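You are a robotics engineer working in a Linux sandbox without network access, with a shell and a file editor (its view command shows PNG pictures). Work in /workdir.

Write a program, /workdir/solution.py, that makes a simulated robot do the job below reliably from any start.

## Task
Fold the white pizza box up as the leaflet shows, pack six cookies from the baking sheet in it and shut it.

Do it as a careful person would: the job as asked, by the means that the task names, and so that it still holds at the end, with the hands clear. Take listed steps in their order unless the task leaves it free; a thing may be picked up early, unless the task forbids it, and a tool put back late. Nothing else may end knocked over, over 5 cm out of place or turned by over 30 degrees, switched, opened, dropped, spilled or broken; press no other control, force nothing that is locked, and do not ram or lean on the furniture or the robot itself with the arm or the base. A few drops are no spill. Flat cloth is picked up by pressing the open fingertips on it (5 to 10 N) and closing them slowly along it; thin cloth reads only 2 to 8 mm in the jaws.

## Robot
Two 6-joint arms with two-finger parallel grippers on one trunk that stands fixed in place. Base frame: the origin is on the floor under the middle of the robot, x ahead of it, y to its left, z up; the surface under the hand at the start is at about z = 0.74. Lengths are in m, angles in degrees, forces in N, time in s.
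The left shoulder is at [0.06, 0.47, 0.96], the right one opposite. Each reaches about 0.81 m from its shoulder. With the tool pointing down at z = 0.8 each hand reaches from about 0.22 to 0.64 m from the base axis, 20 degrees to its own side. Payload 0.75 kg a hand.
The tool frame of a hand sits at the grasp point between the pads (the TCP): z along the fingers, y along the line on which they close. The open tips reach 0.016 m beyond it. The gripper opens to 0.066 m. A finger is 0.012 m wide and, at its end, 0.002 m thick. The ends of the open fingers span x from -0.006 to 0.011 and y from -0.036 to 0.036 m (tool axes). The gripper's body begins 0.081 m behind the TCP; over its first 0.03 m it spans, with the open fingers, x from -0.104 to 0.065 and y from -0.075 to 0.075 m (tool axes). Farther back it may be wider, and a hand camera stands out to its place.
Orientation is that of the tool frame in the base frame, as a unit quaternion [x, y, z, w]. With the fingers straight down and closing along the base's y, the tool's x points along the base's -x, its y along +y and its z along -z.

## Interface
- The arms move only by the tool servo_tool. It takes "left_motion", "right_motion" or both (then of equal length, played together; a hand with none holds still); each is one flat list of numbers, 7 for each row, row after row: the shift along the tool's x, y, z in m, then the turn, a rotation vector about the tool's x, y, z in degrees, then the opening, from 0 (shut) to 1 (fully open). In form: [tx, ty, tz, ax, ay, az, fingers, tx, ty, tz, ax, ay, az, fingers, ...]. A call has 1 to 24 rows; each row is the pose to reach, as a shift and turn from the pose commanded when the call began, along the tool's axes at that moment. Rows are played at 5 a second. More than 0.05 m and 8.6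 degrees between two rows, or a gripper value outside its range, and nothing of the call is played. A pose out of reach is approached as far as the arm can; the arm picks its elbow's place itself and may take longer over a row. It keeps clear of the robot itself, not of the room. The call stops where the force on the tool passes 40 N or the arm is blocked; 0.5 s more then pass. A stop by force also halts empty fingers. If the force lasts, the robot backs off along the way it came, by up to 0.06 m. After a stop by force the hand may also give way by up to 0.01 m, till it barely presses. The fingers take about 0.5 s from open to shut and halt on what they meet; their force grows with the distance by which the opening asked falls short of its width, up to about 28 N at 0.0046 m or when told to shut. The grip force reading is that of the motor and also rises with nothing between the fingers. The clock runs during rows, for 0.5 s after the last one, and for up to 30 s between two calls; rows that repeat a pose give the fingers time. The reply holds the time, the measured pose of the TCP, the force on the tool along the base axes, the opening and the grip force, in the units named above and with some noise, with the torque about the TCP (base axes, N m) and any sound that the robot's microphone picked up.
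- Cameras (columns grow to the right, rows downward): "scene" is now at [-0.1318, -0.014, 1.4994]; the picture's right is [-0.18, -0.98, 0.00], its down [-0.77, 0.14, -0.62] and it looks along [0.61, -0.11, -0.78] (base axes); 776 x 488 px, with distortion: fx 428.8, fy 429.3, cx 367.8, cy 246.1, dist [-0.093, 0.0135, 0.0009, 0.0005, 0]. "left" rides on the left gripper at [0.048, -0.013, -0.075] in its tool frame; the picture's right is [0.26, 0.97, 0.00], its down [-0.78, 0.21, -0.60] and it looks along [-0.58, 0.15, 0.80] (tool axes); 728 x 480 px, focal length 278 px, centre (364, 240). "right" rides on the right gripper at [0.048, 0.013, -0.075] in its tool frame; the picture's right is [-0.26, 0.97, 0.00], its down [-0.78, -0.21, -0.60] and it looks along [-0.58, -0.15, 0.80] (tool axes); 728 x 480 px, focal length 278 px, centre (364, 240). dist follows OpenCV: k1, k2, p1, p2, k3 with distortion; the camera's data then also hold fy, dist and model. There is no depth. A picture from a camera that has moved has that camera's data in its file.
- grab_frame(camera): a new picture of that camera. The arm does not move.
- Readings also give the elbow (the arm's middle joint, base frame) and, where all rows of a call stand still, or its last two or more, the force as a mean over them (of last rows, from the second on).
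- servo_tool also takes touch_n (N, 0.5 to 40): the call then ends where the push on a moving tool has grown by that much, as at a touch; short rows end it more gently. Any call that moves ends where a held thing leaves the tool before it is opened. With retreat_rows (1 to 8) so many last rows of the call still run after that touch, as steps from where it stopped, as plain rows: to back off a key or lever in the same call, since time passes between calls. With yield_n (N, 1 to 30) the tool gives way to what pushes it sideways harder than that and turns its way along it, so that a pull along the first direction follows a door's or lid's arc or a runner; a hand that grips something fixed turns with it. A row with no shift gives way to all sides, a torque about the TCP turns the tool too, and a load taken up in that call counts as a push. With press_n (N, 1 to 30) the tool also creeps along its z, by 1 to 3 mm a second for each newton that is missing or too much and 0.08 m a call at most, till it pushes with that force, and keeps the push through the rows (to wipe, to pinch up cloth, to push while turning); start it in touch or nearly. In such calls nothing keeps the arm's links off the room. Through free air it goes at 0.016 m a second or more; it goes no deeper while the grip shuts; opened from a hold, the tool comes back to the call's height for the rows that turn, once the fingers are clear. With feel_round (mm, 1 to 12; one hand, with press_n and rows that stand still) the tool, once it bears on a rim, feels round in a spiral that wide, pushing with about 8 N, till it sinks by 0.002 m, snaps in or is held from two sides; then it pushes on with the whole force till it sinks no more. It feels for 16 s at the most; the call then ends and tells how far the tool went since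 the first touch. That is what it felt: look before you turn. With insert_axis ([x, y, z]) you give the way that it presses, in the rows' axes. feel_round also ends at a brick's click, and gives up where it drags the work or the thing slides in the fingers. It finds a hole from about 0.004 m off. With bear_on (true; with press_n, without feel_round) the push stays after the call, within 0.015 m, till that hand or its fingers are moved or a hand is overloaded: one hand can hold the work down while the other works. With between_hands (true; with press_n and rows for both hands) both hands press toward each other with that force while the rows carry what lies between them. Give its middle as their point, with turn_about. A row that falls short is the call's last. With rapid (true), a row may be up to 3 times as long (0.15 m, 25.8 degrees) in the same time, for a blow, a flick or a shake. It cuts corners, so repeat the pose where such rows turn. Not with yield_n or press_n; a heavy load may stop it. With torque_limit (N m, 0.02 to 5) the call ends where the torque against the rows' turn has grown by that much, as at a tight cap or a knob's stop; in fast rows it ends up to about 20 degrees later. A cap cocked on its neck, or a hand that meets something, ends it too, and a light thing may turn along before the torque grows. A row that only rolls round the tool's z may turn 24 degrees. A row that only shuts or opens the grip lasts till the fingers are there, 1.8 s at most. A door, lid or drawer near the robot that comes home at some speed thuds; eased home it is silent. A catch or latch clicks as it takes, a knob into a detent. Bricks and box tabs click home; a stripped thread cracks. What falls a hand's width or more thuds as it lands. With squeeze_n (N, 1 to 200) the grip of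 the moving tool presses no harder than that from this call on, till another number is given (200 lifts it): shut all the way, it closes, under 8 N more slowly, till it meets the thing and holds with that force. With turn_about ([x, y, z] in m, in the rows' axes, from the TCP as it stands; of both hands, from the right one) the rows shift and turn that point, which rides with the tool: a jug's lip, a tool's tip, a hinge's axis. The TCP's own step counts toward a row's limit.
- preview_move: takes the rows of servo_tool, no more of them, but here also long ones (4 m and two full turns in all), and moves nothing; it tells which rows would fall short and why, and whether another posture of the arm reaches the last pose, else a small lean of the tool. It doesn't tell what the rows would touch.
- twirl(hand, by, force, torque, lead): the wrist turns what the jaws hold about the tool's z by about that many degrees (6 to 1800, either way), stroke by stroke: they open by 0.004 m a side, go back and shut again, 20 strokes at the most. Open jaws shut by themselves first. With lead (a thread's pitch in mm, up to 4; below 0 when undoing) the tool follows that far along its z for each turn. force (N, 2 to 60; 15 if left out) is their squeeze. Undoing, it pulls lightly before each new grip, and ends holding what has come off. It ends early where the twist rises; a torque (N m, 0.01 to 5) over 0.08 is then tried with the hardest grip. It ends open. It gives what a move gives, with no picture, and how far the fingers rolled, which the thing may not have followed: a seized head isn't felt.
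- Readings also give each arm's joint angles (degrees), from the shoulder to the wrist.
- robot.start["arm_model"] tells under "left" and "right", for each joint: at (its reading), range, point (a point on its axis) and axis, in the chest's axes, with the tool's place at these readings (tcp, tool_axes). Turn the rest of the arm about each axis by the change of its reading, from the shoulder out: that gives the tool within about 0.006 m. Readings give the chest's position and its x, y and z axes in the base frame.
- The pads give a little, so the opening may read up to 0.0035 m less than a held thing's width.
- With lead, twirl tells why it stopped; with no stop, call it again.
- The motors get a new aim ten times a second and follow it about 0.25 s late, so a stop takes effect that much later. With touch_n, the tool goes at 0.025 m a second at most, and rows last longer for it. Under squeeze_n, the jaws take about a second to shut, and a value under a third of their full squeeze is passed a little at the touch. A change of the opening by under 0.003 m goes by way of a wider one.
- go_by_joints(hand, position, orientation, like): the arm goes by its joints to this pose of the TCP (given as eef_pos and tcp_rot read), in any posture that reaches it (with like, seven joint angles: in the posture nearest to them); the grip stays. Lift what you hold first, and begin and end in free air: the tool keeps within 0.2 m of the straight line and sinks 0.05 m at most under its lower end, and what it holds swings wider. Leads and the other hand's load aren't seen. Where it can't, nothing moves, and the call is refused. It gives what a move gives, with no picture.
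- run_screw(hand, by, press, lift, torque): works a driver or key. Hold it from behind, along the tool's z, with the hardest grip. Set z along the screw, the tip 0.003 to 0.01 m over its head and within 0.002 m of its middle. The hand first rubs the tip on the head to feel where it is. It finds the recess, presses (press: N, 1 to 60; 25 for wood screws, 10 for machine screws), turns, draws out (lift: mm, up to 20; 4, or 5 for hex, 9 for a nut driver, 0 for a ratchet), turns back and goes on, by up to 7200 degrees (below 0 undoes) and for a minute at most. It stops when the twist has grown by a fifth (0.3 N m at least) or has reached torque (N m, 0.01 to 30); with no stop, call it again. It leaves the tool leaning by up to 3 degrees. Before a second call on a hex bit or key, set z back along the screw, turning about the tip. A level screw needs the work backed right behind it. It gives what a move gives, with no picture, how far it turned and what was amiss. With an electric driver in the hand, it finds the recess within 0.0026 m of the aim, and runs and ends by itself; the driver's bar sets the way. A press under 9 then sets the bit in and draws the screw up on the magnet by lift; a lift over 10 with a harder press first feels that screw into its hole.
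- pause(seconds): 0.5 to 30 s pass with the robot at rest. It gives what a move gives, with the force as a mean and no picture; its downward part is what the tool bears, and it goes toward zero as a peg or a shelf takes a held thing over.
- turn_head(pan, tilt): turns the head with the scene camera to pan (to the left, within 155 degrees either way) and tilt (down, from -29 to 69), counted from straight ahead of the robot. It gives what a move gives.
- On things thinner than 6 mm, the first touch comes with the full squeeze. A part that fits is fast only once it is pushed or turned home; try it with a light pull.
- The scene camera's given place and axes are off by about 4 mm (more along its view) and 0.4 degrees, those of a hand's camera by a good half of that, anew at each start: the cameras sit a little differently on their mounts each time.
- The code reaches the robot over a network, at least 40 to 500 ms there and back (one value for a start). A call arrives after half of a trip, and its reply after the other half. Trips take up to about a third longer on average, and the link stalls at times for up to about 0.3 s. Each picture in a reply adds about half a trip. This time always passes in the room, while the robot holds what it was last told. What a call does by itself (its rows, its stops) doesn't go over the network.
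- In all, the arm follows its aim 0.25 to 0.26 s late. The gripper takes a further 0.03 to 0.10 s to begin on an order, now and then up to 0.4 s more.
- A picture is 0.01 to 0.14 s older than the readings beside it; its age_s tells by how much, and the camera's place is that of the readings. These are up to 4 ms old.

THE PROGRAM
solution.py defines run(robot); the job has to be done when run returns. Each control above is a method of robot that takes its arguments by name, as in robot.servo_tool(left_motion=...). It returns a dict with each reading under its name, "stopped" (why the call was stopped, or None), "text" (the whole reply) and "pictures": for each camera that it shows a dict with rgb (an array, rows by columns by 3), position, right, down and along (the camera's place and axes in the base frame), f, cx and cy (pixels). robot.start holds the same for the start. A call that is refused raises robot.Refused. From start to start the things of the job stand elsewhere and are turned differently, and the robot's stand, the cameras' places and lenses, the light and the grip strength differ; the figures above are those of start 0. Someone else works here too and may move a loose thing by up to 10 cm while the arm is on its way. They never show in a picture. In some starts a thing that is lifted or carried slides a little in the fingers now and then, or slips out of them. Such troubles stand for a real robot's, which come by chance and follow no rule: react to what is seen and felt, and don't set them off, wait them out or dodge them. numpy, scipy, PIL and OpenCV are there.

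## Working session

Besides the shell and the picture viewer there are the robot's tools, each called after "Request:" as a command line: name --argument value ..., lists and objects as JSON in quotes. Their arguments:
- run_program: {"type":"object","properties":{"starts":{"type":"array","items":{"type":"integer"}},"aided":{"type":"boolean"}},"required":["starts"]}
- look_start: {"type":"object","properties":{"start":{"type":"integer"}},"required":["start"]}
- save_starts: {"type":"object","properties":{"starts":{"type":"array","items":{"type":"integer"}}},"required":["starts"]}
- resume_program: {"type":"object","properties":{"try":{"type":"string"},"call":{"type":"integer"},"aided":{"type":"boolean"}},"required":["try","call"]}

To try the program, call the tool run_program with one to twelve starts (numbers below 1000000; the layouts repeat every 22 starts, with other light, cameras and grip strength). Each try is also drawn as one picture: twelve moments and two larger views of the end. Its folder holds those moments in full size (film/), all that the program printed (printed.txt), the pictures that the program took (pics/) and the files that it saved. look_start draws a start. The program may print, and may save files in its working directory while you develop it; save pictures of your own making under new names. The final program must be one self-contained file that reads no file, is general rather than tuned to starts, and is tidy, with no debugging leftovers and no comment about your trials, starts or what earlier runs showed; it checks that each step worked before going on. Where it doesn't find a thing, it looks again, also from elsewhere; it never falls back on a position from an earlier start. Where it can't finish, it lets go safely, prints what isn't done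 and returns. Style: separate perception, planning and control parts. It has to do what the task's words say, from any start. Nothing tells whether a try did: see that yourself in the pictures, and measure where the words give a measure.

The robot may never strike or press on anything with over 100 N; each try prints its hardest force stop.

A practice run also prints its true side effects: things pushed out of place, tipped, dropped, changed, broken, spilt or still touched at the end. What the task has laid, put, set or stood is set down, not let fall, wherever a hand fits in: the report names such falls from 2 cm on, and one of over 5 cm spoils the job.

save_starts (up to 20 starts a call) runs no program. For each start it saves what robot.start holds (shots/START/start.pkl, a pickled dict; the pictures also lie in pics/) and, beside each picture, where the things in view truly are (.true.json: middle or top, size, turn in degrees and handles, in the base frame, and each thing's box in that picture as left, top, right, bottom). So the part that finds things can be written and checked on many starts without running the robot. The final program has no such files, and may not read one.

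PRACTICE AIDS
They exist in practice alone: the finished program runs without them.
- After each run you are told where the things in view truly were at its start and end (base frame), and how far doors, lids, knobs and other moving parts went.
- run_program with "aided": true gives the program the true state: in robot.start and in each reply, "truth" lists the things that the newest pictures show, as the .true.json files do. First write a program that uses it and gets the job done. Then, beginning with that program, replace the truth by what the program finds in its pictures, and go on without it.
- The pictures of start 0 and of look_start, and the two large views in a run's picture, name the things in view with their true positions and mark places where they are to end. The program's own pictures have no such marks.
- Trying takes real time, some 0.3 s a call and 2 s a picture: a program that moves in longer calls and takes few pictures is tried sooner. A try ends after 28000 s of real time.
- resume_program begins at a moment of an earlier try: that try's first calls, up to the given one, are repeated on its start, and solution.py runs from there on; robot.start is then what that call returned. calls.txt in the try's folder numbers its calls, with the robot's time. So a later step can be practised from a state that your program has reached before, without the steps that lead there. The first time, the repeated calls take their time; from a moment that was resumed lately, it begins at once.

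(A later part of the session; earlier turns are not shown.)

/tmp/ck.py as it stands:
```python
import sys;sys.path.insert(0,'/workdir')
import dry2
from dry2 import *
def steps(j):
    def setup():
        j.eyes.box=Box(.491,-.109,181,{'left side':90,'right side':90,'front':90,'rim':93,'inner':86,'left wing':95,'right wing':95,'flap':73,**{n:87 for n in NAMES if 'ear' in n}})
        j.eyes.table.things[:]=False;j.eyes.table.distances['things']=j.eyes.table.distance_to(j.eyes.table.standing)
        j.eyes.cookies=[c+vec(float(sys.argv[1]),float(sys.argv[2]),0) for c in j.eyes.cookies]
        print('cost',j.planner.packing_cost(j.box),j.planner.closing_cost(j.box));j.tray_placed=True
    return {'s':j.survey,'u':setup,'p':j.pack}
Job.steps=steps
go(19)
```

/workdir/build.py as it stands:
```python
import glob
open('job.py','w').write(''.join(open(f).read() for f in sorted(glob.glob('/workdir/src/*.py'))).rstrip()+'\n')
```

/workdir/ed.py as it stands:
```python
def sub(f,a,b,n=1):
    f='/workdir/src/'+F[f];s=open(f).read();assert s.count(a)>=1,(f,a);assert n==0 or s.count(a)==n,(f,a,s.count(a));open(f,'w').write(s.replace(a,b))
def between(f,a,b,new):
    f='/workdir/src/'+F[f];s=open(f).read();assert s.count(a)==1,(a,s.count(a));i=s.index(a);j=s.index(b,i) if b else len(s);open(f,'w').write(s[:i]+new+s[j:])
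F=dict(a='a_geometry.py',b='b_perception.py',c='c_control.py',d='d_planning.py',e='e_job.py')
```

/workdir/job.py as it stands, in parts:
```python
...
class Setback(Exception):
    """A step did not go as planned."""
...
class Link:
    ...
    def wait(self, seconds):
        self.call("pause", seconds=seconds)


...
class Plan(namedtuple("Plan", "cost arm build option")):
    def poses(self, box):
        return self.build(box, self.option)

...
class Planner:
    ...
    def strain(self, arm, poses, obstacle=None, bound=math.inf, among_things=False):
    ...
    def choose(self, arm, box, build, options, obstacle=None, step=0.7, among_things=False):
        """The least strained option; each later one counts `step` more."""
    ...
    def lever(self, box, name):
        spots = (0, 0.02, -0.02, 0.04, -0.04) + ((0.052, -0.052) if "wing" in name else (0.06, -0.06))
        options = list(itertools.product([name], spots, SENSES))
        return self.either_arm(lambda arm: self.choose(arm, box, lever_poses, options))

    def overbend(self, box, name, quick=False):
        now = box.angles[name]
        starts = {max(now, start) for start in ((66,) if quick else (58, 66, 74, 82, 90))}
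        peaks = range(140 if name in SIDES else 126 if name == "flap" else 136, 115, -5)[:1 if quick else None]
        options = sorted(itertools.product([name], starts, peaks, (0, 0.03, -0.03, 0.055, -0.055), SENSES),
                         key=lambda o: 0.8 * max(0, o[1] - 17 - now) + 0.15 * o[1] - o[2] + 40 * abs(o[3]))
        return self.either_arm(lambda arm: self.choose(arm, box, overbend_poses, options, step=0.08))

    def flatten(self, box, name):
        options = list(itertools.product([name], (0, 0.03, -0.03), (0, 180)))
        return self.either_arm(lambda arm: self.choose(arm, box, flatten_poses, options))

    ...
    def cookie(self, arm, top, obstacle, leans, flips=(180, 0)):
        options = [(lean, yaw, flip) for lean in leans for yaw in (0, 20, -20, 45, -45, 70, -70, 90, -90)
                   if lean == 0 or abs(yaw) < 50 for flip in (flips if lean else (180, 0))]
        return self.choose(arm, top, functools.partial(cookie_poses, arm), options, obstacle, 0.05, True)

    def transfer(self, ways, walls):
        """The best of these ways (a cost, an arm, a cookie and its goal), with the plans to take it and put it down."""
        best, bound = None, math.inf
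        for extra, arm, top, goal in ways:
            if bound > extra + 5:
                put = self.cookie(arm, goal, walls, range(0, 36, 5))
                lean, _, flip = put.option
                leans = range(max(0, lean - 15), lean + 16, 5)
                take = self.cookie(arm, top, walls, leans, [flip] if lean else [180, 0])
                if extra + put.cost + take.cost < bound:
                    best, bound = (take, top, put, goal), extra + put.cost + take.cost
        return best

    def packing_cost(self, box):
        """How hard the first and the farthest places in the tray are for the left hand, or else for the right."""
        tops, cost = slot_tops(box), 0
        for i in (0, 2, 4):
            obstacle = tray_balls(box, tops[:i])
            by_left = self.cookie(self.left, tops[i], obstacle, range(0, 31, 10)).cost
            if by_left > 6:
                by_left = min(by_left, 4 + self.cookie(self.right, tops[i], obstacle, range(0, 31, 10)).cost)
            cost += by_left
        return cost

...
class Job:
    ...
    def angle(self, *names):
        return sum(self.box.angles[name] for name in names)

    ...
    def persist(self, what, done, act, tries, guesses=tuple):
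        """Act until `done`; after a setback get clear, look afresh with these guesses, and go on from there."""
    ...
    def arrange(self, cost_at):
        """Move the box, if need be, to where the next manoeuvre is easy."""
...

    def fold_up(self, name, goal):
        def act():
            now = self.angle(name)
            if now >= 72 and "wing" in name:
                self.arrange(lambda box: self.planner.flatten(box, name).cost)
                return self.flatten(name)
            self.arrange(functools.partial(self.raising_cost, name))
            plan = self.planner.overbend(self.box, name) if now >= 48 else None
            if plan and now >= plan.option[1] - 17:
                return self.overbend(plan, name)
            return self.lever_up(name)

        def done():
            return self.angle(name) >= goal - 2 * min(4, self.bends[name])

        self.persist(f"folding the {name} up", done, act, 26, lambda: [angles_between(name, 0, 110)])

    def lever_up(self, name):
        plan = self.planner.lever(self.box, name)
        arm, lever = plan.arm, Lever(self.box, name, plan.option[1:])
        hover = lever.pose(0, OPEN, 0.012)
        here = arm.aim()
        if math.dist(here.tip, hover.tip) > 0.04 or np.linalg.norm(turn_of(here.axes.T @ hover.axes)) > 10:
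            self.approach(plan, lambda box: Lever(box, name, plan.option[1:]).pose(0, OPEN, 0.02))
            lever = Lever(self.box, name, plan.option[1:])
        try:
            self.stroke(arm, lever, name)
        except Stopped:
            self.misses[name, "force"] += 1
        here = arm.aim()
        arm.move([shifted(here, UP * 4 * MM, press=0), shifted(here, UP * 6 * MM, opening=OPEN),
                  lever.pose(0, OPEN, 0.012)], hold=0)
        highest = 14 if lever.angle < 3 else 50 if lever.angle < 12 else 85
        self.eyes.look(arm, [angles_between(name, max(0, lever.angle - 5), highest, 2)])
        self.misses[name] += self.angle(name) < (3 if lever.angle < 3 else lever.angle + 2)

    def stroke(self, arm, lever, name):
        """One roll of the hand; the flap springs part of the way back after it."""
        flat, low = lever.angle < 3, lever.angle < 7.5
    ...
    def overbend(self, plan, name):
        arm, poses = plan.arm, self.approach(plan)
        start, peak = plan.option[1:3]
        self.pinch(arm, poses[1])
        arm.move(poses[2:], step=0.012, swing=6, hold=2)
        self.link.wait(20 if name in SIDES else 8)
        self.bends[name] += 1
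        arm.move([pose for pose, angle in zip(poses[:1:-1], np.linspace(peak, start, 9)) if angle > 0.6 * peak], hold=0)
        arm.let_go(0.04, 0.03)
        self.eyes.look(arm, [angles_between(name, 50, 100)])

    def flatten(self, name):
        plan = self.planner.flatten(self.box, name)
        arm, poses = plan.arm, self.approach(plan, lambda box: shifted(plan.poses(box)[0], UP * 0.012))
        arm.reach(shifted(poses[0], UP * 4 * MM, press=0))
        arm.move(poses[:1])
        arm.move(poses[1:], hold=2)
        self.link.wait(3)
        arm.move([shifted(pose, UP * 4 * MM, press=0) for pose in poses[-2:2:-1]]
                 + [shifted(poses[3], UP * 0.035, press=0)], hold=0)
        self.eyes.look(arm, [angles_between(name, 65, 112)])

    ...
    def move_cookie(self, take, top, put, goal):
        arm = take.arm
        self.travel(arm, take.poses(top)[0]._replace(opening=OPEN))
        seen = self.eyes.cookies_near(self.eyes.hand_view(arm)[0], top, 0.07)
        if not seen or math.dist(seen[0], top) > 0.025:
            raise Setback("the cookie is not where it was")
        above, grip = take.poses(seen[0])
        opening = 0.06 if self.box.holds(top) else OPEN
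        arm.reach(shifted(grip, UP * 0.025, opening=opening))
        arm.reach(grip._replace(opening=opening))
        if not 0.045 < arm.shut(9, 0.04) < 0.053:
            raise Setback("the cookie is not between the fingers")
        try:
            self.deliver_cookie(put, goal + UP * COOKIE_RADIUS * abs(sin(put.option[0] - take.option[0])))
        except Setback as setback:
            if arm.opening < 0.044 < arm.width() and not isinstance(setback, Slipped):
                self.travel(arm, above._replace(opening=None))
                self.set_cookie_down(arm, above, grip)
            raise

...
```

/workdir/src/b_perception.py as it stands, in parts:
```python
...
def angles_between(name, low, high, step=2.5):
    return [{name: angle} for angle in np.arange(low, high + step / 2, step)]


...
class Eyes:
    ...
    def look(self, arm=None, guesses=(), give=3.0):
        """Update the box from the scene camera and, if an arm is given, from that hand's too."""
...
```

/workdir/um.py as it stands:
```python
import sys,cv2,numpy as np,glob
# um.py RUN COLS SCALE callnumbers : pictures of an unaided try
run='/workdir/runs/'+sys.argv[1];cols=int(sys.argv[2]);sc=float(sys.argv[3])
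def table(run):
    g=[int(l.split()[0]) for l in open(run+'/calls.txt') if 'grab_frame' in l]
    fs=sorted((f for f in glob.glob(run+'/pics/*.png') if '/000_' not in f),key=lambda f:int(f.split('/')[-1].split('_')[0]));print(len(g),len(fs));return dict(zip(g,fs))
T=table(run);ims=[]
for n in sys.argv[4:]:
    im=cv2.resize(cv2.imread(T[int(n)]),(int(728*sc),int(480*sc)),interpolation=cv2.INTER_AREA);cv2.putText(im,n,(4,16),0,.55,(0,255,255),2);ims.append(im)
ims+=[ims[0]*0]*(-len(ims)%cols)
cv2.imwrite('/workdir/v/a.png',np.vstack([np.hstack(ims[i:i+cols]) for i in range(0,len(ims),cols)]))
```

View /workdir/runs/067_start129/film.png

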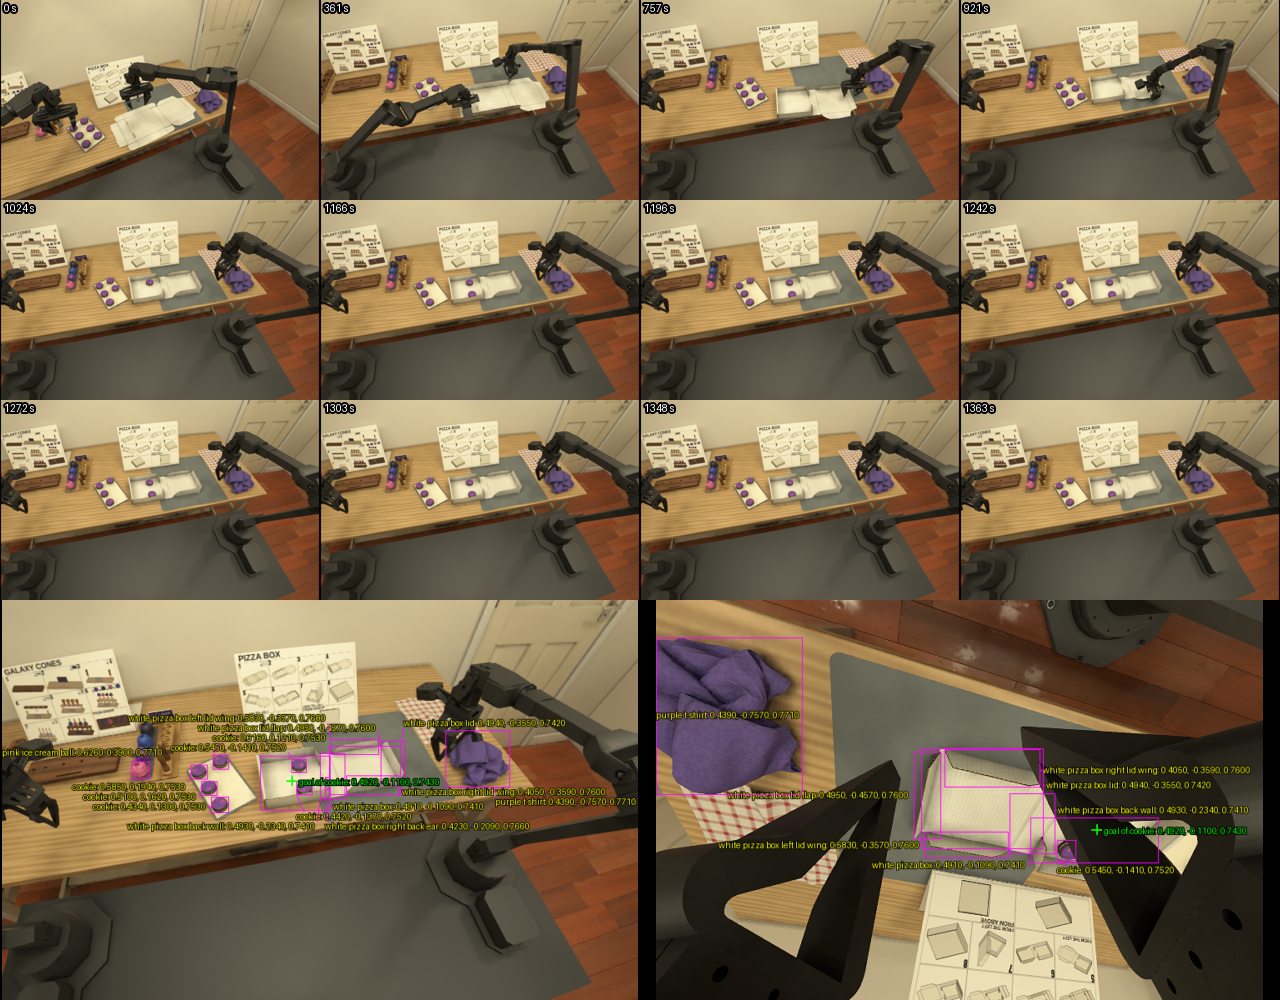

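```bash
cd /workdir && for r in runs/066_start* runs/065_start*; do echo "$r: $(grep -B2 -A5 'SOUND heard: click' $r/log.txt | sed -E 's/.*SOUND.*/CLICK/; s/.* ([lr]) \[.*F \[-?[0-9]+ -?[0-9]+ (-?[0-9]+)\].*wt=([0-9]+) iw=([0-9]+).*/\1\2:\3/' | cut -c1-14 | tr '\n' ' ')"; done; for s in 130 119 121 127; do grep -n "" runs/067_start$s/printed.txt | head -3; done
```

```text
runs/066_start22: r25:75 r28:79 CLICK l1:80 r33:81 l0:94 r28:95 r-3:95 
runs/066_start24: r15:73 r21:78 CLICK r26:81 l2:82 r29:83 l0:92 r30:94 
runs/066_start25: l6:77 r30:79 CLICK l0:87 r29:92 r-2:93 l-3:93  683  look#427 
runs/066_start26: r26:71 l1:76 CLICK r26:89 l1:94 r30:95 r-2:94 l-3:94 
runs/066_start28: r2:71 l10:75 CLICK r13:80 r21:83 r28:90 l7:94 r29:94 
runs/066_start29: r26:76 l-0:79 CLICK r28:80 l-0:90 r28:93 r-1:94 l-2:94 
runs/066_start30: r1:71 l12:71 CLICK r14:83 r20:86 r27:92 l6:94 r30:94 
runs/066_start32: l1:75 r30:78 CLICK l1:94 r32:95 r-2:94 l-3:94  540  look#369 
runs/066_start34: r20:73 r26:78 CLICK l-1:80 r29:80 l0:95 r30:95 r-2:95 
runs/066_start36: r15:70 r20:75 CLICK r30:82 l-1:83 r32:84 l1:94 r32:95 
runs/066_start37: 
runs/066_start38: r15:70 r21:73 CLICK r28:80 l1:80 r31:81 l1:91 r31:94 
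runs/065_start23: r22:70 r29:75 CLICK l-3:81 r30:81 l-1:84 r29:88 r-2:87 
runs/065_start27: r15:70 r21:73 CLICK r29:80 l-3:81 r30:81 l-1:88 r28:91 
runs/065_start29: l1:70 r15:75 CLICK r22:81 r27:82 l-1:89 r27:91 l0:94 
runs/065_start30: 
runs/065_start31: l-4:71 r30:73 CLICK l-1:89 r29:90 r-2:91 l-3:91  686  look#376 
runs/065_start33: l-4:74 r29:76 CLICK l-1:92 r30:94 r-2:95 l-2:95  599  look#355 
runs/065_start35: r30:75 l-3:78 CLICK r28:80 l0:94 r31:94 r-2:94 l-3:94 
runs/065_start41: r15:69 r23:71 CLICK r31:82 l-2:86 r30:91 l0:95 r32:95 
1:packing six cookies: the cookie is not where it was
2:Done: the box is folded, packed with six cookies and shut.
1:folding the flap up: the flap cannot be seen
2:folding the flap up: the flap cannot be seen
3:folding the flap up: the flap cannot be seen
1:Done: the box is folded, packed with six cookies and shut.
1:Done: the box is folded, packed with six cookies and shut.
```

```bash
cd /workdir && cat > uc.py <<'E'
import sys,glob
run='/workdir/runs/'+sys.argv[1];a,b=map(float,sys.argv[2:4])
L=[l.split() for l in open(run+'/calls.txt')]
fs=sorted((f for f in glob.glob(run+'/pics/*.png') if '/000_' not in f),key=lambda f:int(f.split('/')[-1].split('_')[0]));T=dict(zip([int(l[0]) for l in L if l[3]=='grab_frame'],fs));o='';p=0
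for l in L:
    t=float(l[1])
    if a<=t<=b: o+={'servo_tool':'.','pause':f'P{t-p:.0f}'}.get(l[3]) or (f' {l[0]}{T[int(l[0])].split("_")[-1][0]}' if int(l[0]) in T else 'H')
    p=t
print(o)
E
python3 uc.py 067_start128 880 1200; python3 uc.py 067_start111 1000 1320;python3 uc.py 067_start119 700 1150
```

```text
.. 504s 505r. 507s 508r....P9.. 516s 517r. 519s 520r....P4. 527s 528r. 530s. 532l.....P1. 540s 541l....... 549s. 551l.....P1. 559s 560l...... 567s. 569l...P1. 575s 576l....... 584s. 586l.....P1. 594s 595l....... 603s. 605l....P1. 612s 613l....... 621s. 623l.....P1P1.... 635s 636s. 638l....P1. 645s 646l....... 654s. 656s 657l.... 662s 663r....P6... 672s....... 680s 681l.......
.. 489s 490r. 492s 493r...P4. 499s 500r. 502s. 504l....P1. 511s 512l....... 520s. 522l....P1.... 532s 533s. 535l....P1. 542s 543l........ 552s. 554l.....P2. 562s 563l....... 571s. 573l...P1. 579s 580l....... 588s. 590l....P2. 597s 598l....... 606s. 608l....P1. 615s 616l....... 624s. 626s 627l.... 632s 633r....P6... 642s....
..P9.. 387s 388r. 390s 391r....P4. 398s 399r. 401s 402r........ 411s 412r........ 421s 422r....... 430s 431r........ 440s 441r.... 446s. 448s 449r. 451s 452r....... 460s 461r.... 466s. 468s 469r. 471s 472r....... 480s 481r.... 486s. 488s 489r. 491s 492r..... 498s 499r. 501s 502r........ 511s 512r........ 521s 522r. 524s 525r..... 531s 532r. 534s 535r........ 544s 545r. 547s 548r.... 553s 554r.. 557s 558r......... 568s 569r....... 577s 578r........ 587s 588r. 590s 591r...P9.. 598s 599r. 601s 602r....P4. 609s 610r. 612s 613r.... 618s 619r. 621s. 623r.....P1. 631s 632r....... 640s. 642r.....P1. 650s 651r.
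```

```bash
cd /workdir && python3 um.py 067_start128 3 0.62 621 623 636 && cp v/a.png /tmp/a1.png && python3 um.py 067_start111 3 0.62 520 522 533 && cp v/a.png /tmp/a2.png && python3 um.py 067_start119 3 0.62 440 441 461 && python3 -c "
import cv2,numpy as np
cv2.imwrite('v/a.png',np.vstack([cv2.imread(f) for f in ('/tmp/a1.png','/tmp/a2.png','v/a.png')]))"
```

```text
204 204
192 192
242 242
```

View /workdir/v/a.png

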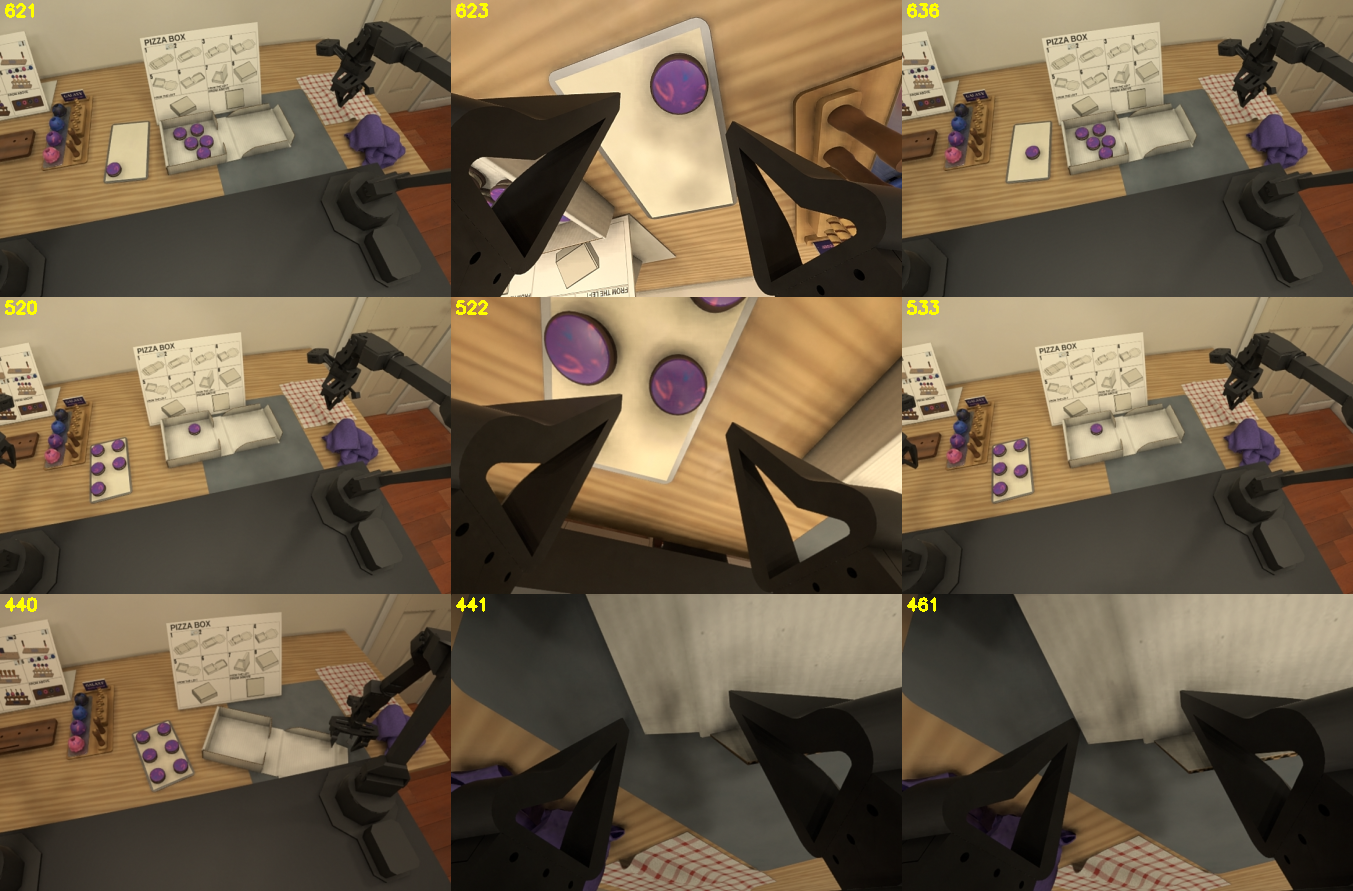

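```bash
cd /workdir && PYTHONPATH=/workdir python3 - <<'E'
from ed import *
between('e','    def fold_up(','    def lever_up(','''    def fold_up(self, name, goal):
        """Lever a panel off the table, then bend it far enough past upright to spring back to the goal."""
        def act():
            now = self.angle(name)
            if now >= 72 and self.bends[name] and "wing" in name:
                self.arrange(lambda box: self.planner.flatten(box, name).cost)
                self.flatten(name)
            else:
                self.arrange(functools.partial(self.raising_cost, name))
                plan = self.planner.overbend(self.box, name) if now >= 48 else None
                if not plan or now < plan.option[1] - 17:
                    self.lever_up(name)
                    return
                self.overbend(plan, name)
            if not done() and self.angle(name) < now + 2:
                raise Setback("it has bent no farther")

        def done():
            return self.bends[name] and self.angle(name) >= goal - 2 * min(4, self.bends[name])

        self.persist(f"folding the {name} up", done, act, 36, lambda: [angles_between(name, 0, 110)])

''')
sub('e','''        self.eyes.look(arm, [angles_between(name, max(0, lever.angle - 5), highest, 2)])
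        self.misses[name] += self.angle(name) < (3 if lever.angle < 3 else lever.angle + 2)
''','''        try:
            self.eyes.look(arm, [angles_between(name, max(0, lever.angle - 5), highest, 2)])
        finally:
            self.misses[name] += self.angle(name) < (3 if lever.angle < 3 else lever.angle + 2)
''')
sub('e','angles_between(name, 50, 100)','angles_between(name, 40, 100)')
sub('e','angles_between(name, 65, 112)','angles_between(name, 45, 112)')
sub('e','''        self.link.wait(3)
''','''        self.link.wait(3)
        self.bends[name] += 1
''')
sub('e','''        above, grip = take.poses(seen[0])
''','''        take = self.planner.within_reach(take, seen[0])
        above, grip = take.poses(seen[0])
''')
between('d','    def transfer(','    def packing_cost(','''    def within_reach(self, plan, top):
        """The hand leans a little more for a cookie that lies farther off than it was planned for."""
        if self.strain(plan.arm, plan.poses(top), among_things=True) < 30:
            return plan
        lean, *rest = plan.option
        options = [(lean + more, *rest) for more in (0, 5, 10)]
        return self.choose(plan.arm, top, plan.build, options, step=10, among_things=True)

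    def both_places(self, arm, first, second, walls):
        """Plans for two places of one cookie, with leans so alike that it stays nearly level."""
        plan = self.cookie(arm, first, walls, range(0, 36, 5))
        lean, _, flip = plan.option
        leans = range(max(0, lean - 15), lean + 16, 5)
        return plan, self.cookie(arm, second, walls, leans, [flip] if lean else [180, 0])

    def transfer(self, ways, walls):
        """The best of these ways (a cost, an arm, a cookie and its goal), with the plans to take it and put it down."""
        best, bound = None, math.inf
        for (extra, arm, top, goal), order in itertools.product(ways, (-1, 1)):
            if bound > extra + 5:
                take, put = self.both_places(arm, *(top, goal)[::order], walls)[::order]
                if extra + put.cost + take.cost < bound:
                    best, bound = (take, top, put, goal), extra + put.cost + take.cost
        return best

''')
E
python3 build.py; python3 /tmp/ck.py 0.008 -0.008; cat fl.py; python3 fl.py 066_start{30,29,22,24,25,26,28,32,34,36,37,38} | cut -c1-130 | head -120
```

```text
cost 12.0 0
19 1s/254s (448,-240,185) pack cr25/10 Sl15/5 cr25/10 Sl25/10 cr25/10 cr35/20 Sl0/5 cr25/15 Sl5/5 cr25/10
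import sys,re
for f in sys.argv[1:]:
    L=open(f'/workdir/runs/{f}/log.txt').read().split('\n');cur=[];plan=''
    for l in L:
        if 'plan lever' in l: plan=l.split('lever')[1].strip()
        m=re.search(r' L w(\S+) t(\S+) B\[(\S+) (\S+)\] A\[(\S+) (\S+)\] F\[(\S+) (\S+) (\S+)\] g(\S+)',l)
        if m: cur.append([float(x) for x in m.groups()])
        elif 'look#' in l and cur:
            r=re.search(r' (ls|rs|llw|rlw|lf)=(\S+)',l);b=re.search(r'\((\d+),(-?\d+),(\d+)\)',l)
            if len(cur)>=5:
                s,a,c,d=cur[-5:-1]
                print(f[4:].replace('start',''),plan[:18].ljust(18),b.group(0),f'seat t{s[1]:.1f} A{s[4]:.0f},{s[5]:.1f} F{s[8]:.0f}|w{a[0]:.0f} A{a[4]:.0f}|w{c[0]:.0f} t{c[1]:.1f} B{c[2]:.0f} A{c[4]:.0f},{c[5]:.1f} F{c[6]:.0f},{c[7]:.0f},{c[8]:.0f}|w{d[0]:.0f} B{d[2]:.0f}',r.group(0) if r else '')
            cur=[]
30 r (ls,0,-1) c1     (384,-271,168) seat t-3.5 A54,-1.1 F23|w52 A48|w52 t-2.4 B-7 A47,-0.2 F9,6,16|w50 B-8  ls=5/5
30 r (rs,0,1) c1      (442,-273,179) seat t-3.4 A55,-0.9 F26|w60 A56|w53 t-2.8 B-5 A49,-0.8 F10,5,30|w51 B-6  rs=6/6
30 r (llw,-0.052,1) c (314,-299,194) seat t-3.4 A54,-1.1 F19|w53 A46|w47 t-2.6 B-9 A40,-0.4 F7,-1,16|w46 B-12  llw=6/6
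30 r (lf,0,-1) c1     (314,-309,186) seat t-3.8 A54,-2.2 F22|w48 A42|w47 t-3.1 B-8 A41,-1.4 F7,3,16|w46 B-10  lf=7/7
30 r (rlw,0,-1) c2    (307,-311,199) seat t-3.3 A56,-1.1 F27|w46 A40|w45 t-2.8 B-8 A39,-0.2 F5,-2,25|w28 B-5  lf=77/73
30 r (rlw,0,-1) c2    (309,-304,203) seat t-3.5 A60,-1.0 F26|w41 A40|w38 t-3.1 B-2 A39,-0.2 F4,1,20|w37 B-1  rlw=4/6
29 r (rs,0,1) c1      (472,-183,177) seat t-3.1 A56,-1.5 F26|w61 A57|w52 t-2.8 B-5 A49,-1.4 F11,9,26|w51 B-6  rs=5/5
29 r (ls,0,-1) c1     (385,-244,180) seat t-3.6 A54,-1.8 F21|w54 A51|w50 t-2.5 B-7 A45,-1.0 F6,2,15|w48 B-9  ls=5/4
29 r (llw,0.02,-1) c4 (365,-122,169) seat t-3.6 A54,-1.8 F20|w50 A43|w48 t-2.7 B-10 A39,-1.1 F10,2,15|w28 B-14  llw=1/0
29 r (llw,0.02,-1) c4 (364,-122,169) seat t-3.4 A60,-2.0 F26|w43 A40|w42 t-2.6 B-5 A40,-1.1 F10,2,20|w23 B-7  llw=4/3
29 r (lf,0,-1) c1     (361,-107,176) seat t-3.6 A54,-0.6 F19|w54 A52|w40 t-3.2 B-4 A39,-0.5 F7,2,14|w37 B-5  lf=6/5
29 r (rlw,0,1) c2     (457,-80,180) seat t-3.1 A57,-1.5 F27|w46 A40|w46 t-2.7 B-8 A40,-0.9 F10,2,24|w29 B-7  rlw=0/0
29 r (rlw,0,1) c2     (466,-74,183) seat t-3.5 A60,-1.7 F25|w41 A40|w40 t-3.3 B-3 A40,-1.6 F5,2,22|w38 B-1  rlw=5/5
22 r (rs,0,1) c2      (454,-229,198) seat t-3.1 A57,-1.1 F24|w54 A50|w53 t-2.6 B-6 A49,-1.0 F10,3,25|w52 B-6  rs=5/5
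22 r (ls,0,-1) c1     (386,-241,180) seat t-3.4 A54,-1.2 F19|w56 A49|w54 t-2.6 B-10 A46,-0.7 F11,4,15|w53 B-13  ls=5/6
22 r (llw,0.052,-1) c (344,-110,182) seat t-3.8 A55,-0.5 F21|w51 A46|w46 t-2.6 B-8 A40,-0.2 F10,4,16|w30 B-10  llw=5/4
22 r (lf,0,-1) c1     (349,-108,184) seat t-3.3 A55,-2.1 F24|w57 A55|w46 t-3.2 B-4 A44,-1.6 F7,3,19|w44 B-6  lf=7/7
22 r (rlw,0,1) c2     (399,-84,183) seat t-2.9 A57,-2.1 F23|w46 A43|w44 t-2.4 B-5 A42,-1.1 F6,3,19|w29 B-2  rlw=1/0
22 r (rlw,0,1) c2     (405,-81,184) seat t-2.9 A63,-1.6 F21|w41 A41|w41 t-2.8 B-2 A41,-1.2 F7,2,23|w38 B-0  rlw=5/5
24 r (ls,0,-1) c1     (351,-192,152) seat t-3.7 A53,-1.4 F20|w53 A52|w50 t-3.3 B-3 A50,-1.5 F6,4,19|w50 B-4  ls=4/4
24 r (rs,0,1) c1      (422,-162,176) seat t-3.0 A55,-1.1 F22|w59 A54|w55 t-2.7 B-5 A52,-1.0 F10,9,26|w36 B-3  rs=2/1
24 r (rs,0,1) c1      (434,-159,175) seat t-3.2 A59,-1.0 F24|w50 A50|w50 t-2.7 B-2 A50,-0.8 F8,8,26|w45 B1  rs=6/6
24 r (llw,0.052,-1) c (330,-50,180) seat t-3.2 A56,-2.2 F28|w48 A44|w46 t-2.2 B-6 A42,-1.2 F7,3,23|w28 B-7  llw=0/0
24 r (llw,0.052,-1) c (318,-52,180) seat t-3.1 A59,-1.9 F24|w45 A41|w42 t-2.8 B-5 A39,-1.2 F10,3,19|w37 B-7  llw=5/5
24 r (lf,0,-1) c1     (318,-73,180) seat t-3.6 A55,-2.9 F27|w59 A54|w44 t-3.4 B-5 A41,-2.5 F9,-3,25|w32 B-3  lf=5/5
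24 r (rlw,0,1) c2     (432,-55,179) seat t-3.3 A57,-1.9 F28|w46 A42|w45 t-2.8 B-6 A41,-1.1 F6,1,19|w29 B-2  rlw=0/0
24 r (rlw,0,1) c2     (430,-56,178) seat t-3.0 A62,-1.7 F27|w42 A42|w42 t-2.9 B-3 A41,-1.5 F9,3,28|w24 B1  rlw=2/2
24 r (rlw,0,1) c2     (440,-56,179) seat t-4.2 A57,-2.1 F19|w56 A56|w41 t-3.1 B-2 A41,-1.5 F5,0,13|w38 B1  rlw=6/7
25 r (ls,0,-1) c0     (364,5,146) seat t-3.0 A56,-1.0 F22|w62 A56|w56 t-3.2 B-7 A51,-0.8 F3,3,21|w55 B-7  ls=6/8
25 r (rs,0,1) c1      (389,-81,150) seat t-3.5 A53,-1.7 F23|w49 A53|w45 t-3.3 B5 A52,-1.8 F4,-0,24|w45 B4  rs=4/4
25 r (llw,0,-1) c1    (354,-54,166) seat t-3.3 A55,-0.1 F26|w48 A43|w44 t-2.7 B-7 A39,0.7 F9,3,16|w43 B-11  llw=6/6
25 r (lf,0,-1) c1     (353,-54,167) seat t-3.0 A56,-0.9 F24|w62 A56|w46 t-3.0 B-10 A38,-0.5 F6,-2,19|w45 B-10  lf=6/6
25 r (rlw,0,1) c1     (435,-28,180) seat t-3.0 A55,-1.4 F22|w48 A40|w48 t-2.8 B-10 A40,-1.0 F9,4,24|w47 B-10  rlw=6/6
26 r (rs,0,1) c1      (398,-110,181) seat t-2.9 A56,-0.6 F22|w59 A56|w56 t-2.5 B-4 A54,-0.5 F7,6,22|w55 B-5  rs=5/6
26 r (ls,0,-1) c1     (363,-113,176) seat t-3.7 A54,-1.9 F21|w56 A53|w50 t-2.8 B-5 A47,-1.3 F10,7,17|w49 B-8  ls=4/4
26 r (llw,0.052,-1) c (407,-82,182) seat t-3.1 A55,-2.3 F24|w46 A40|w45 t-2.5 B-9 A38,-1.0 F10,3,16|w44 B-11  llw=5/5
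26 r (lf,0,-1) c1     (412,-72,181) seat t-3.3 A55,-3.5 F29|w56 A55|w44 t-3.0 B-1 A45,-2.8 F6,-8,22|w43 B-2  lf=7/6
26 r (rlw,0,1) c2     (414,-59,181) seat t-3.4 A56,-1.5 F22|w46 A42|w45 t-2.8 B-6 A41,-1.3 F8,3,24|w28 B-3  rlw=1/1
26 r (rlw,0,1) c2     (422,-53,184) seat t-3.3 A62,-2.2 F27|w41 A42|w41 t-2.8 B-1 A41,-1.6 F7,2,22|w40 B-2  rlw=6/6
28 r (ls,0,-1) c1     (365,-220,175) seat t-3.1 A56,-1.4 F21|w59 A56|w50 t-2.5 B-7 A46,-0.6 F9,5,17|w49 B-8  ls=5/5
28 r (rs,0,1) c1      (444,-225,179) seat t-3.5 A55,-0.7 F21|w54 A50|w53 t-2.7 B-6 A50,-0.5 F10,6,25|w52 B-6  rs=5/6
28 r (llw,0.052,-1) c (345,-154,169) seat t-3.3 A54,-1.4 F19|w50 A41|w48 t-2.7 B-13 A37,-0.7 F7,1,14|w47 B-17  llw=7/6
28 r (lf,0,-1) c1     (338,-156,168) seat t-3.8 A53,2.9 F-4|w65 A56|w65 t-3.4 B-11 A56,-2.3 F0,-2,28|w62 B-8  lf=3/0
28 r (lf,0,-1) c1     (340,-141,167) seat t-4.4 A55,-1.6 F25|w60 A54|w46 t-4.1 B-2 A46,-1.2 F16,-2,16|w30 B-6  lf=1/-0
28 r (lf,0,-1) c1     (347,-127,166) seat t-3.4 A47,-1.7 F21|w58 A47|w43 t-3.2 B-11 A34,-1.3 F7,-2,17|w36 B-13  lf=1/0
28 r (lf,0,-1) c1     (344,-130,179) seat t-2.9 A59,-2.4 F20|w48 A45|w48 t-2.7 B-5 A45,-1.3 F6,-3,19|w25 B-3  lf=2/0
28 r (lf,0,-1) c1     (347,-120,178) seat t-4.2 A59,-2.7 F28|w58 A58|w29 t-3.9 B7 A38,-1.6 F9,-2,21|w24 B-0  lf=1/-0
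28 r (lf,0,-1) c1     (347,-110,178) seat t-3.5 A54,-2.4 F22|w56 A54|w46 t-3.2 B-2 A46,-2.0 F9,-2,23|w45 B-6  lf=6/5
28 r (rlw,0,1) c2     (437,-88,180) seat t-3.3 A57,-1.0 F22|w46 A40|w46 t-2.5 B-7 A40,-0.6 F13,3,28|w45 B-8  rlw=6/6
32 r (ls,0,-1) c1     (427,-247,148) seat t-3.4 A54,-2.4 F23|w54 A52|w52 t-2.8 B-4 A50,-1.5 F8,6,17|w51 B-6  ls=4/5
32 r (rs,0,1) c1      (444,-257,147) seat t-3.4 A54,-0.2 F28|w47 A54|w45 t-3.0 B7 A54,-0.1 F8,9,24|w45 B3  rs=5/4
32 r (llw,0.052,-1) c (336,-110,179) seat t-3.3 A55,-1.9 F26|w47 A42|w47 t-2.4 B-9 A40,-0.8 F10,2,17|w46 B-11  llw=6/6
32 r (lf,0,-1) c1     (331,-102,180) seat t-3.4 A55,-2.2 F26|w56 A54|w41 t-3.4 B-4 A39,-1.7 F7,1,18|w38 B-4  lf=6/5
32 r (rlw,0,1) c2     (428,-86,180) seat t-3.0 A57,-0.7 F19|w47 A41|w47 t-2.5 B-8 A41,-0.5 F9,2,21|w29 B-6  rlw=3/3
34 r (rs,0,1) c1      (409,-84,184) seat t-3.1 A56,-1.0 F27|w59 A56|w54 t-2.5 B-2 A53,-0.8 F10,10,26|w36 B-2  rs=2/3
34 r (ls,0,-1) c1     (362,-139,182) seat t-2.7 A56,-2.0 F18|w57 A50|w56 t-2.5 B-10 A48,-1.4 F10,6,18|w55 B-12  ls=7/7
34 r (llw,0.052,-1) c (367,-82,180) seat t-3.2 A56,-1.6 F22|w49 A44|w44 t-2.6 B-7 A38,-1.0 F10,2,17|w42 B-10  llw=7/6
34 r (lf,0,-1) c1     (356,-74,182) seat t-3.4 A56,-2.1 F27|w54 A56|w37 t-3.3 B0 A39,-1.4 F7,0,24|w37 B-1  lf=6/4
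34 r (rlw,0,1) c1     (427,-68,180) seat t-3.1 A57,-2.2 F24|w48 A42|w47 t-2.5 B-8 A41,-1.7 F10,1,25|w28 B-6  rlw=0/0
34 r (rlw,0,1) c1     (421,-74,177) seat t-2.9 A62,-2.4 F24|w44 A44|w41 t-2.8 B-2 A41,-1.8 F7,2,24|w25 B-0  rlw=2/2
34 r (rlw,0,1) c1     (422,-72,178) seat t-4.8 A55,1.1 F1|w65 A56|w65 t-3.9 B-11 A56,-2.4 F3,2,23|w58 B-4  rlw=2/3
34 r (rlw,0,1) c1     (430,-69,178) seat t-3.3 A49,-2.5 F18|w51 A42|w51 t-2.5 B-11 A42,-2.2 F8,3,22|w45 B-6  rlw=7/8
36 r (ls,0,-1) c1     (379,-180,148) seat t-3.0 A55,-1.1 F25|w60 A55|w56 t-2.7 B-6 A52,-0.5 F6,2,22|w55 B-6  ls=5/6
36 r (rs,0,1) c1      (380,-180,148) seat t-2.9 A55,-1.1 F21|w54 A54|w50 t-2.9 B-1 A51,-1.0 F4,5,22|w49 B-2  rs=5/5
36 r (llw,0.052,-1) c (334,-92,179) seat t-3.2 A57,-0.1 F18|w49 A43|w46 t-2.7 B-9 A39,0.1 F9,3,15|w44 B-13  llw=6/5
36 r (lf,0,-1) c1     (331,-82,180) seat t-3.4 A56,-0.7 F23|w59 A55|w44 t-3.2 B-5 A41,-0.3 F7,-3,14|w37 B-4  lf=6/5
36 r (rlw,0,1) c1     (427,-47,179) seat t-3.4 A56,-0.9 F19|w44 A41|w43 t-2.9 B-5 A40,-0.3 F6,2,19|w29 B-1  rlw=2/1
36 r (rlw,0,1) c1     (434,-41,182) seat t-3.4 A61,-1.2 F25|w40 A40|w39 t-2.9 B-2 A39,-0.5 F8,2,25|w39 B-2  rlw=7/7
37 r (ls,0.06,-1) c6  (358,-232,199) seat t-3.3 A56,-1.2 F21|w57 A52|w52 t-2.5 B-7 A47,-0.6 F10,2,18|w50 B-10  ls=4/5
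37 r (rs,0,1) c1      (449,-248,179) seat t-3.5 A56,-1.0 F24|w58 A56|w52 t-2.7 B-2 A52,-0.8 F11,5,23|w51 B-4  rs=6/5
37 r (llw,0.052,-1) c (349,-137,169) seat t-3.5 A55,-2.2 F19|w46 A40|w44 t-3.2 B-10 A36,-1.5 F10,4,14|w43 B-14  ls=95/91
37 r (lf,0,-1) c1     (347,-140,168) seat t-3.5 A56,-3.1 F25|w63 A55|w58 t-3.2 B-5 A55,-2.6 F21,-7,26|w29 B-2  lf=1/-0
37 r (lf,0,-1) c1     (351,-136,167) seat t-3.5 A60,-2.6 F30|w61 A59|w34 t-3.5 B1 A37,-1.5 F8,-1,17|w25 B0  lf=5/4
37 r (rlw,0,1) c2     (435,-101,180) seat t-3.3 A56,-1.6 F22|w48 A42|w47 t-2.9 B-7 A42,-1.4 F6,2,22|w46 B-8  rlw=6/6
38 r (rs,0,1) c1      (449,-81,182) seat t-3.3 A55,-1.3 F21|w56 A54|w50 t-2.8 B-3 A48,-1.0 F7,5,23|w49 B-4  rs=5/5
38 r (ls,0,-1) c1     (338,-104,180) seat t-3.2 A55,-1.5 F20|w56 A51|w56 t-2.4 B-8 A50,-1.0 F11,8,16|w54 B-10  ls=6/6
38 r (llw,0.02,-1) c1 (369,-69,178) seat t-3.0 A56,-1.8 F24|w55 A48|w49 t-2.2 B-9 A42,-0.7 F10,2,18|w28 B-11  llw=1/0
38 r (llw,0.02,-1) c1 (369,-74,180) seat t-3.6 A58,-2.0 F28|w53 A50|w41 t-2.8 B-5 A38,-1.3 F7,2,20|w40 B-7  llw=6/5
38 r (lf,0,-1) c1     (361,-54,182) seat t-3.4 A56,-2.3 F27|w57 A55|w45 t-3.3 B-1 A45,-1.7 F8,-3,22|w38 B2  lf=6/5
38 r (rlw,0,1) c2     (428,-46,180) seat t-3.2 A56,-1.9 F30|w52 A46|w45 t-3.0 B-8 A39,-1.4 F6,3,22|w29 B-6  rlw=1/0
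38 r (rlw,0,1) c2     (421,-53,177) seat t-3.2 A62,-2.2 F27|w39 A40|w39 t-2.9 B-2 A39,-1.8 F8,3,28|w24 B1  rlw=2/2
38 r (rlw,0,1) c2     (430,-51,178) seat t-4.0 A57,-1.7 F18|w58 A56|w40 t-3.4 B-1 A41,-1.8 F4,1,18|w40 B-1  rlw=8/8
```

```bash
cd /workdir && python3 build.py && awk 'length>120' job.py | head; wc -l job.py; time python3 dry2.py 9 19 21 2>&1 | tail -30
```

```text
2325 job.py
9 29s/956s (368,-261,191) ls p140 rs (370,-261,150) p140 lbe rbe (370,-261,185) lfe rfe fw (355,-261,185) (355,-216,150) roll(0,0.05,1,-30)c2/10/1 rollL!10 llw (385,-186,160) p136 lf p126 rlw (385,-246,190) p136 (385,-216,180) pack cr0/0 cr5/0 cr20/5 cr5/0 cr20/5 cr35/20 shut 0 tuck(20,24,50,-1)c2 bs(10,0,90)c2
19 12s/973s (448,-240,185) rs p140 ls (400,-240,180) p140 lbe rbe lfe rfe fw (385,-120,170) roll(0,0.05,1,0)c2/1/1 llw p136 lf p126 rlw (460,-105,180) p136 pack cr25/10 Sl10/0 cr25/10 Sl20/5 cr25/10 cr35/20 Sl0/0 cr25/10 cl5/20 shut 0 tuck(16,0,50,-1)c1 bs(10,0,-90)c1
21 7s/926s (382,-201,147) ls p140 rs p140 lbe rbe (385,-201,180) lfe (370,-216,180) rfe fw (325,-156,180) roll(0,0.05,1,0)c2/1/1 llw (325,-96,180) p136 lf p126 rlw (430,-96,180) p136 pack cr10/0 cr30/15 cr30/15 cl10/25 cl15/30 cl0/15 shut 0 tuck(12,0,25,-1)c1 bs(10,0,-90)c1
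real	0m47.952s
user	0m48.004s
sys	0m0.108s
```

```bash
cd /workdir && cp job.py solution.py && rm -rf /tmp/src_068 && cp -r src /tmp/src_068 && python3 -c "import solution" && grep -n "open(" solution.py | head
```

```text
(no output)
```

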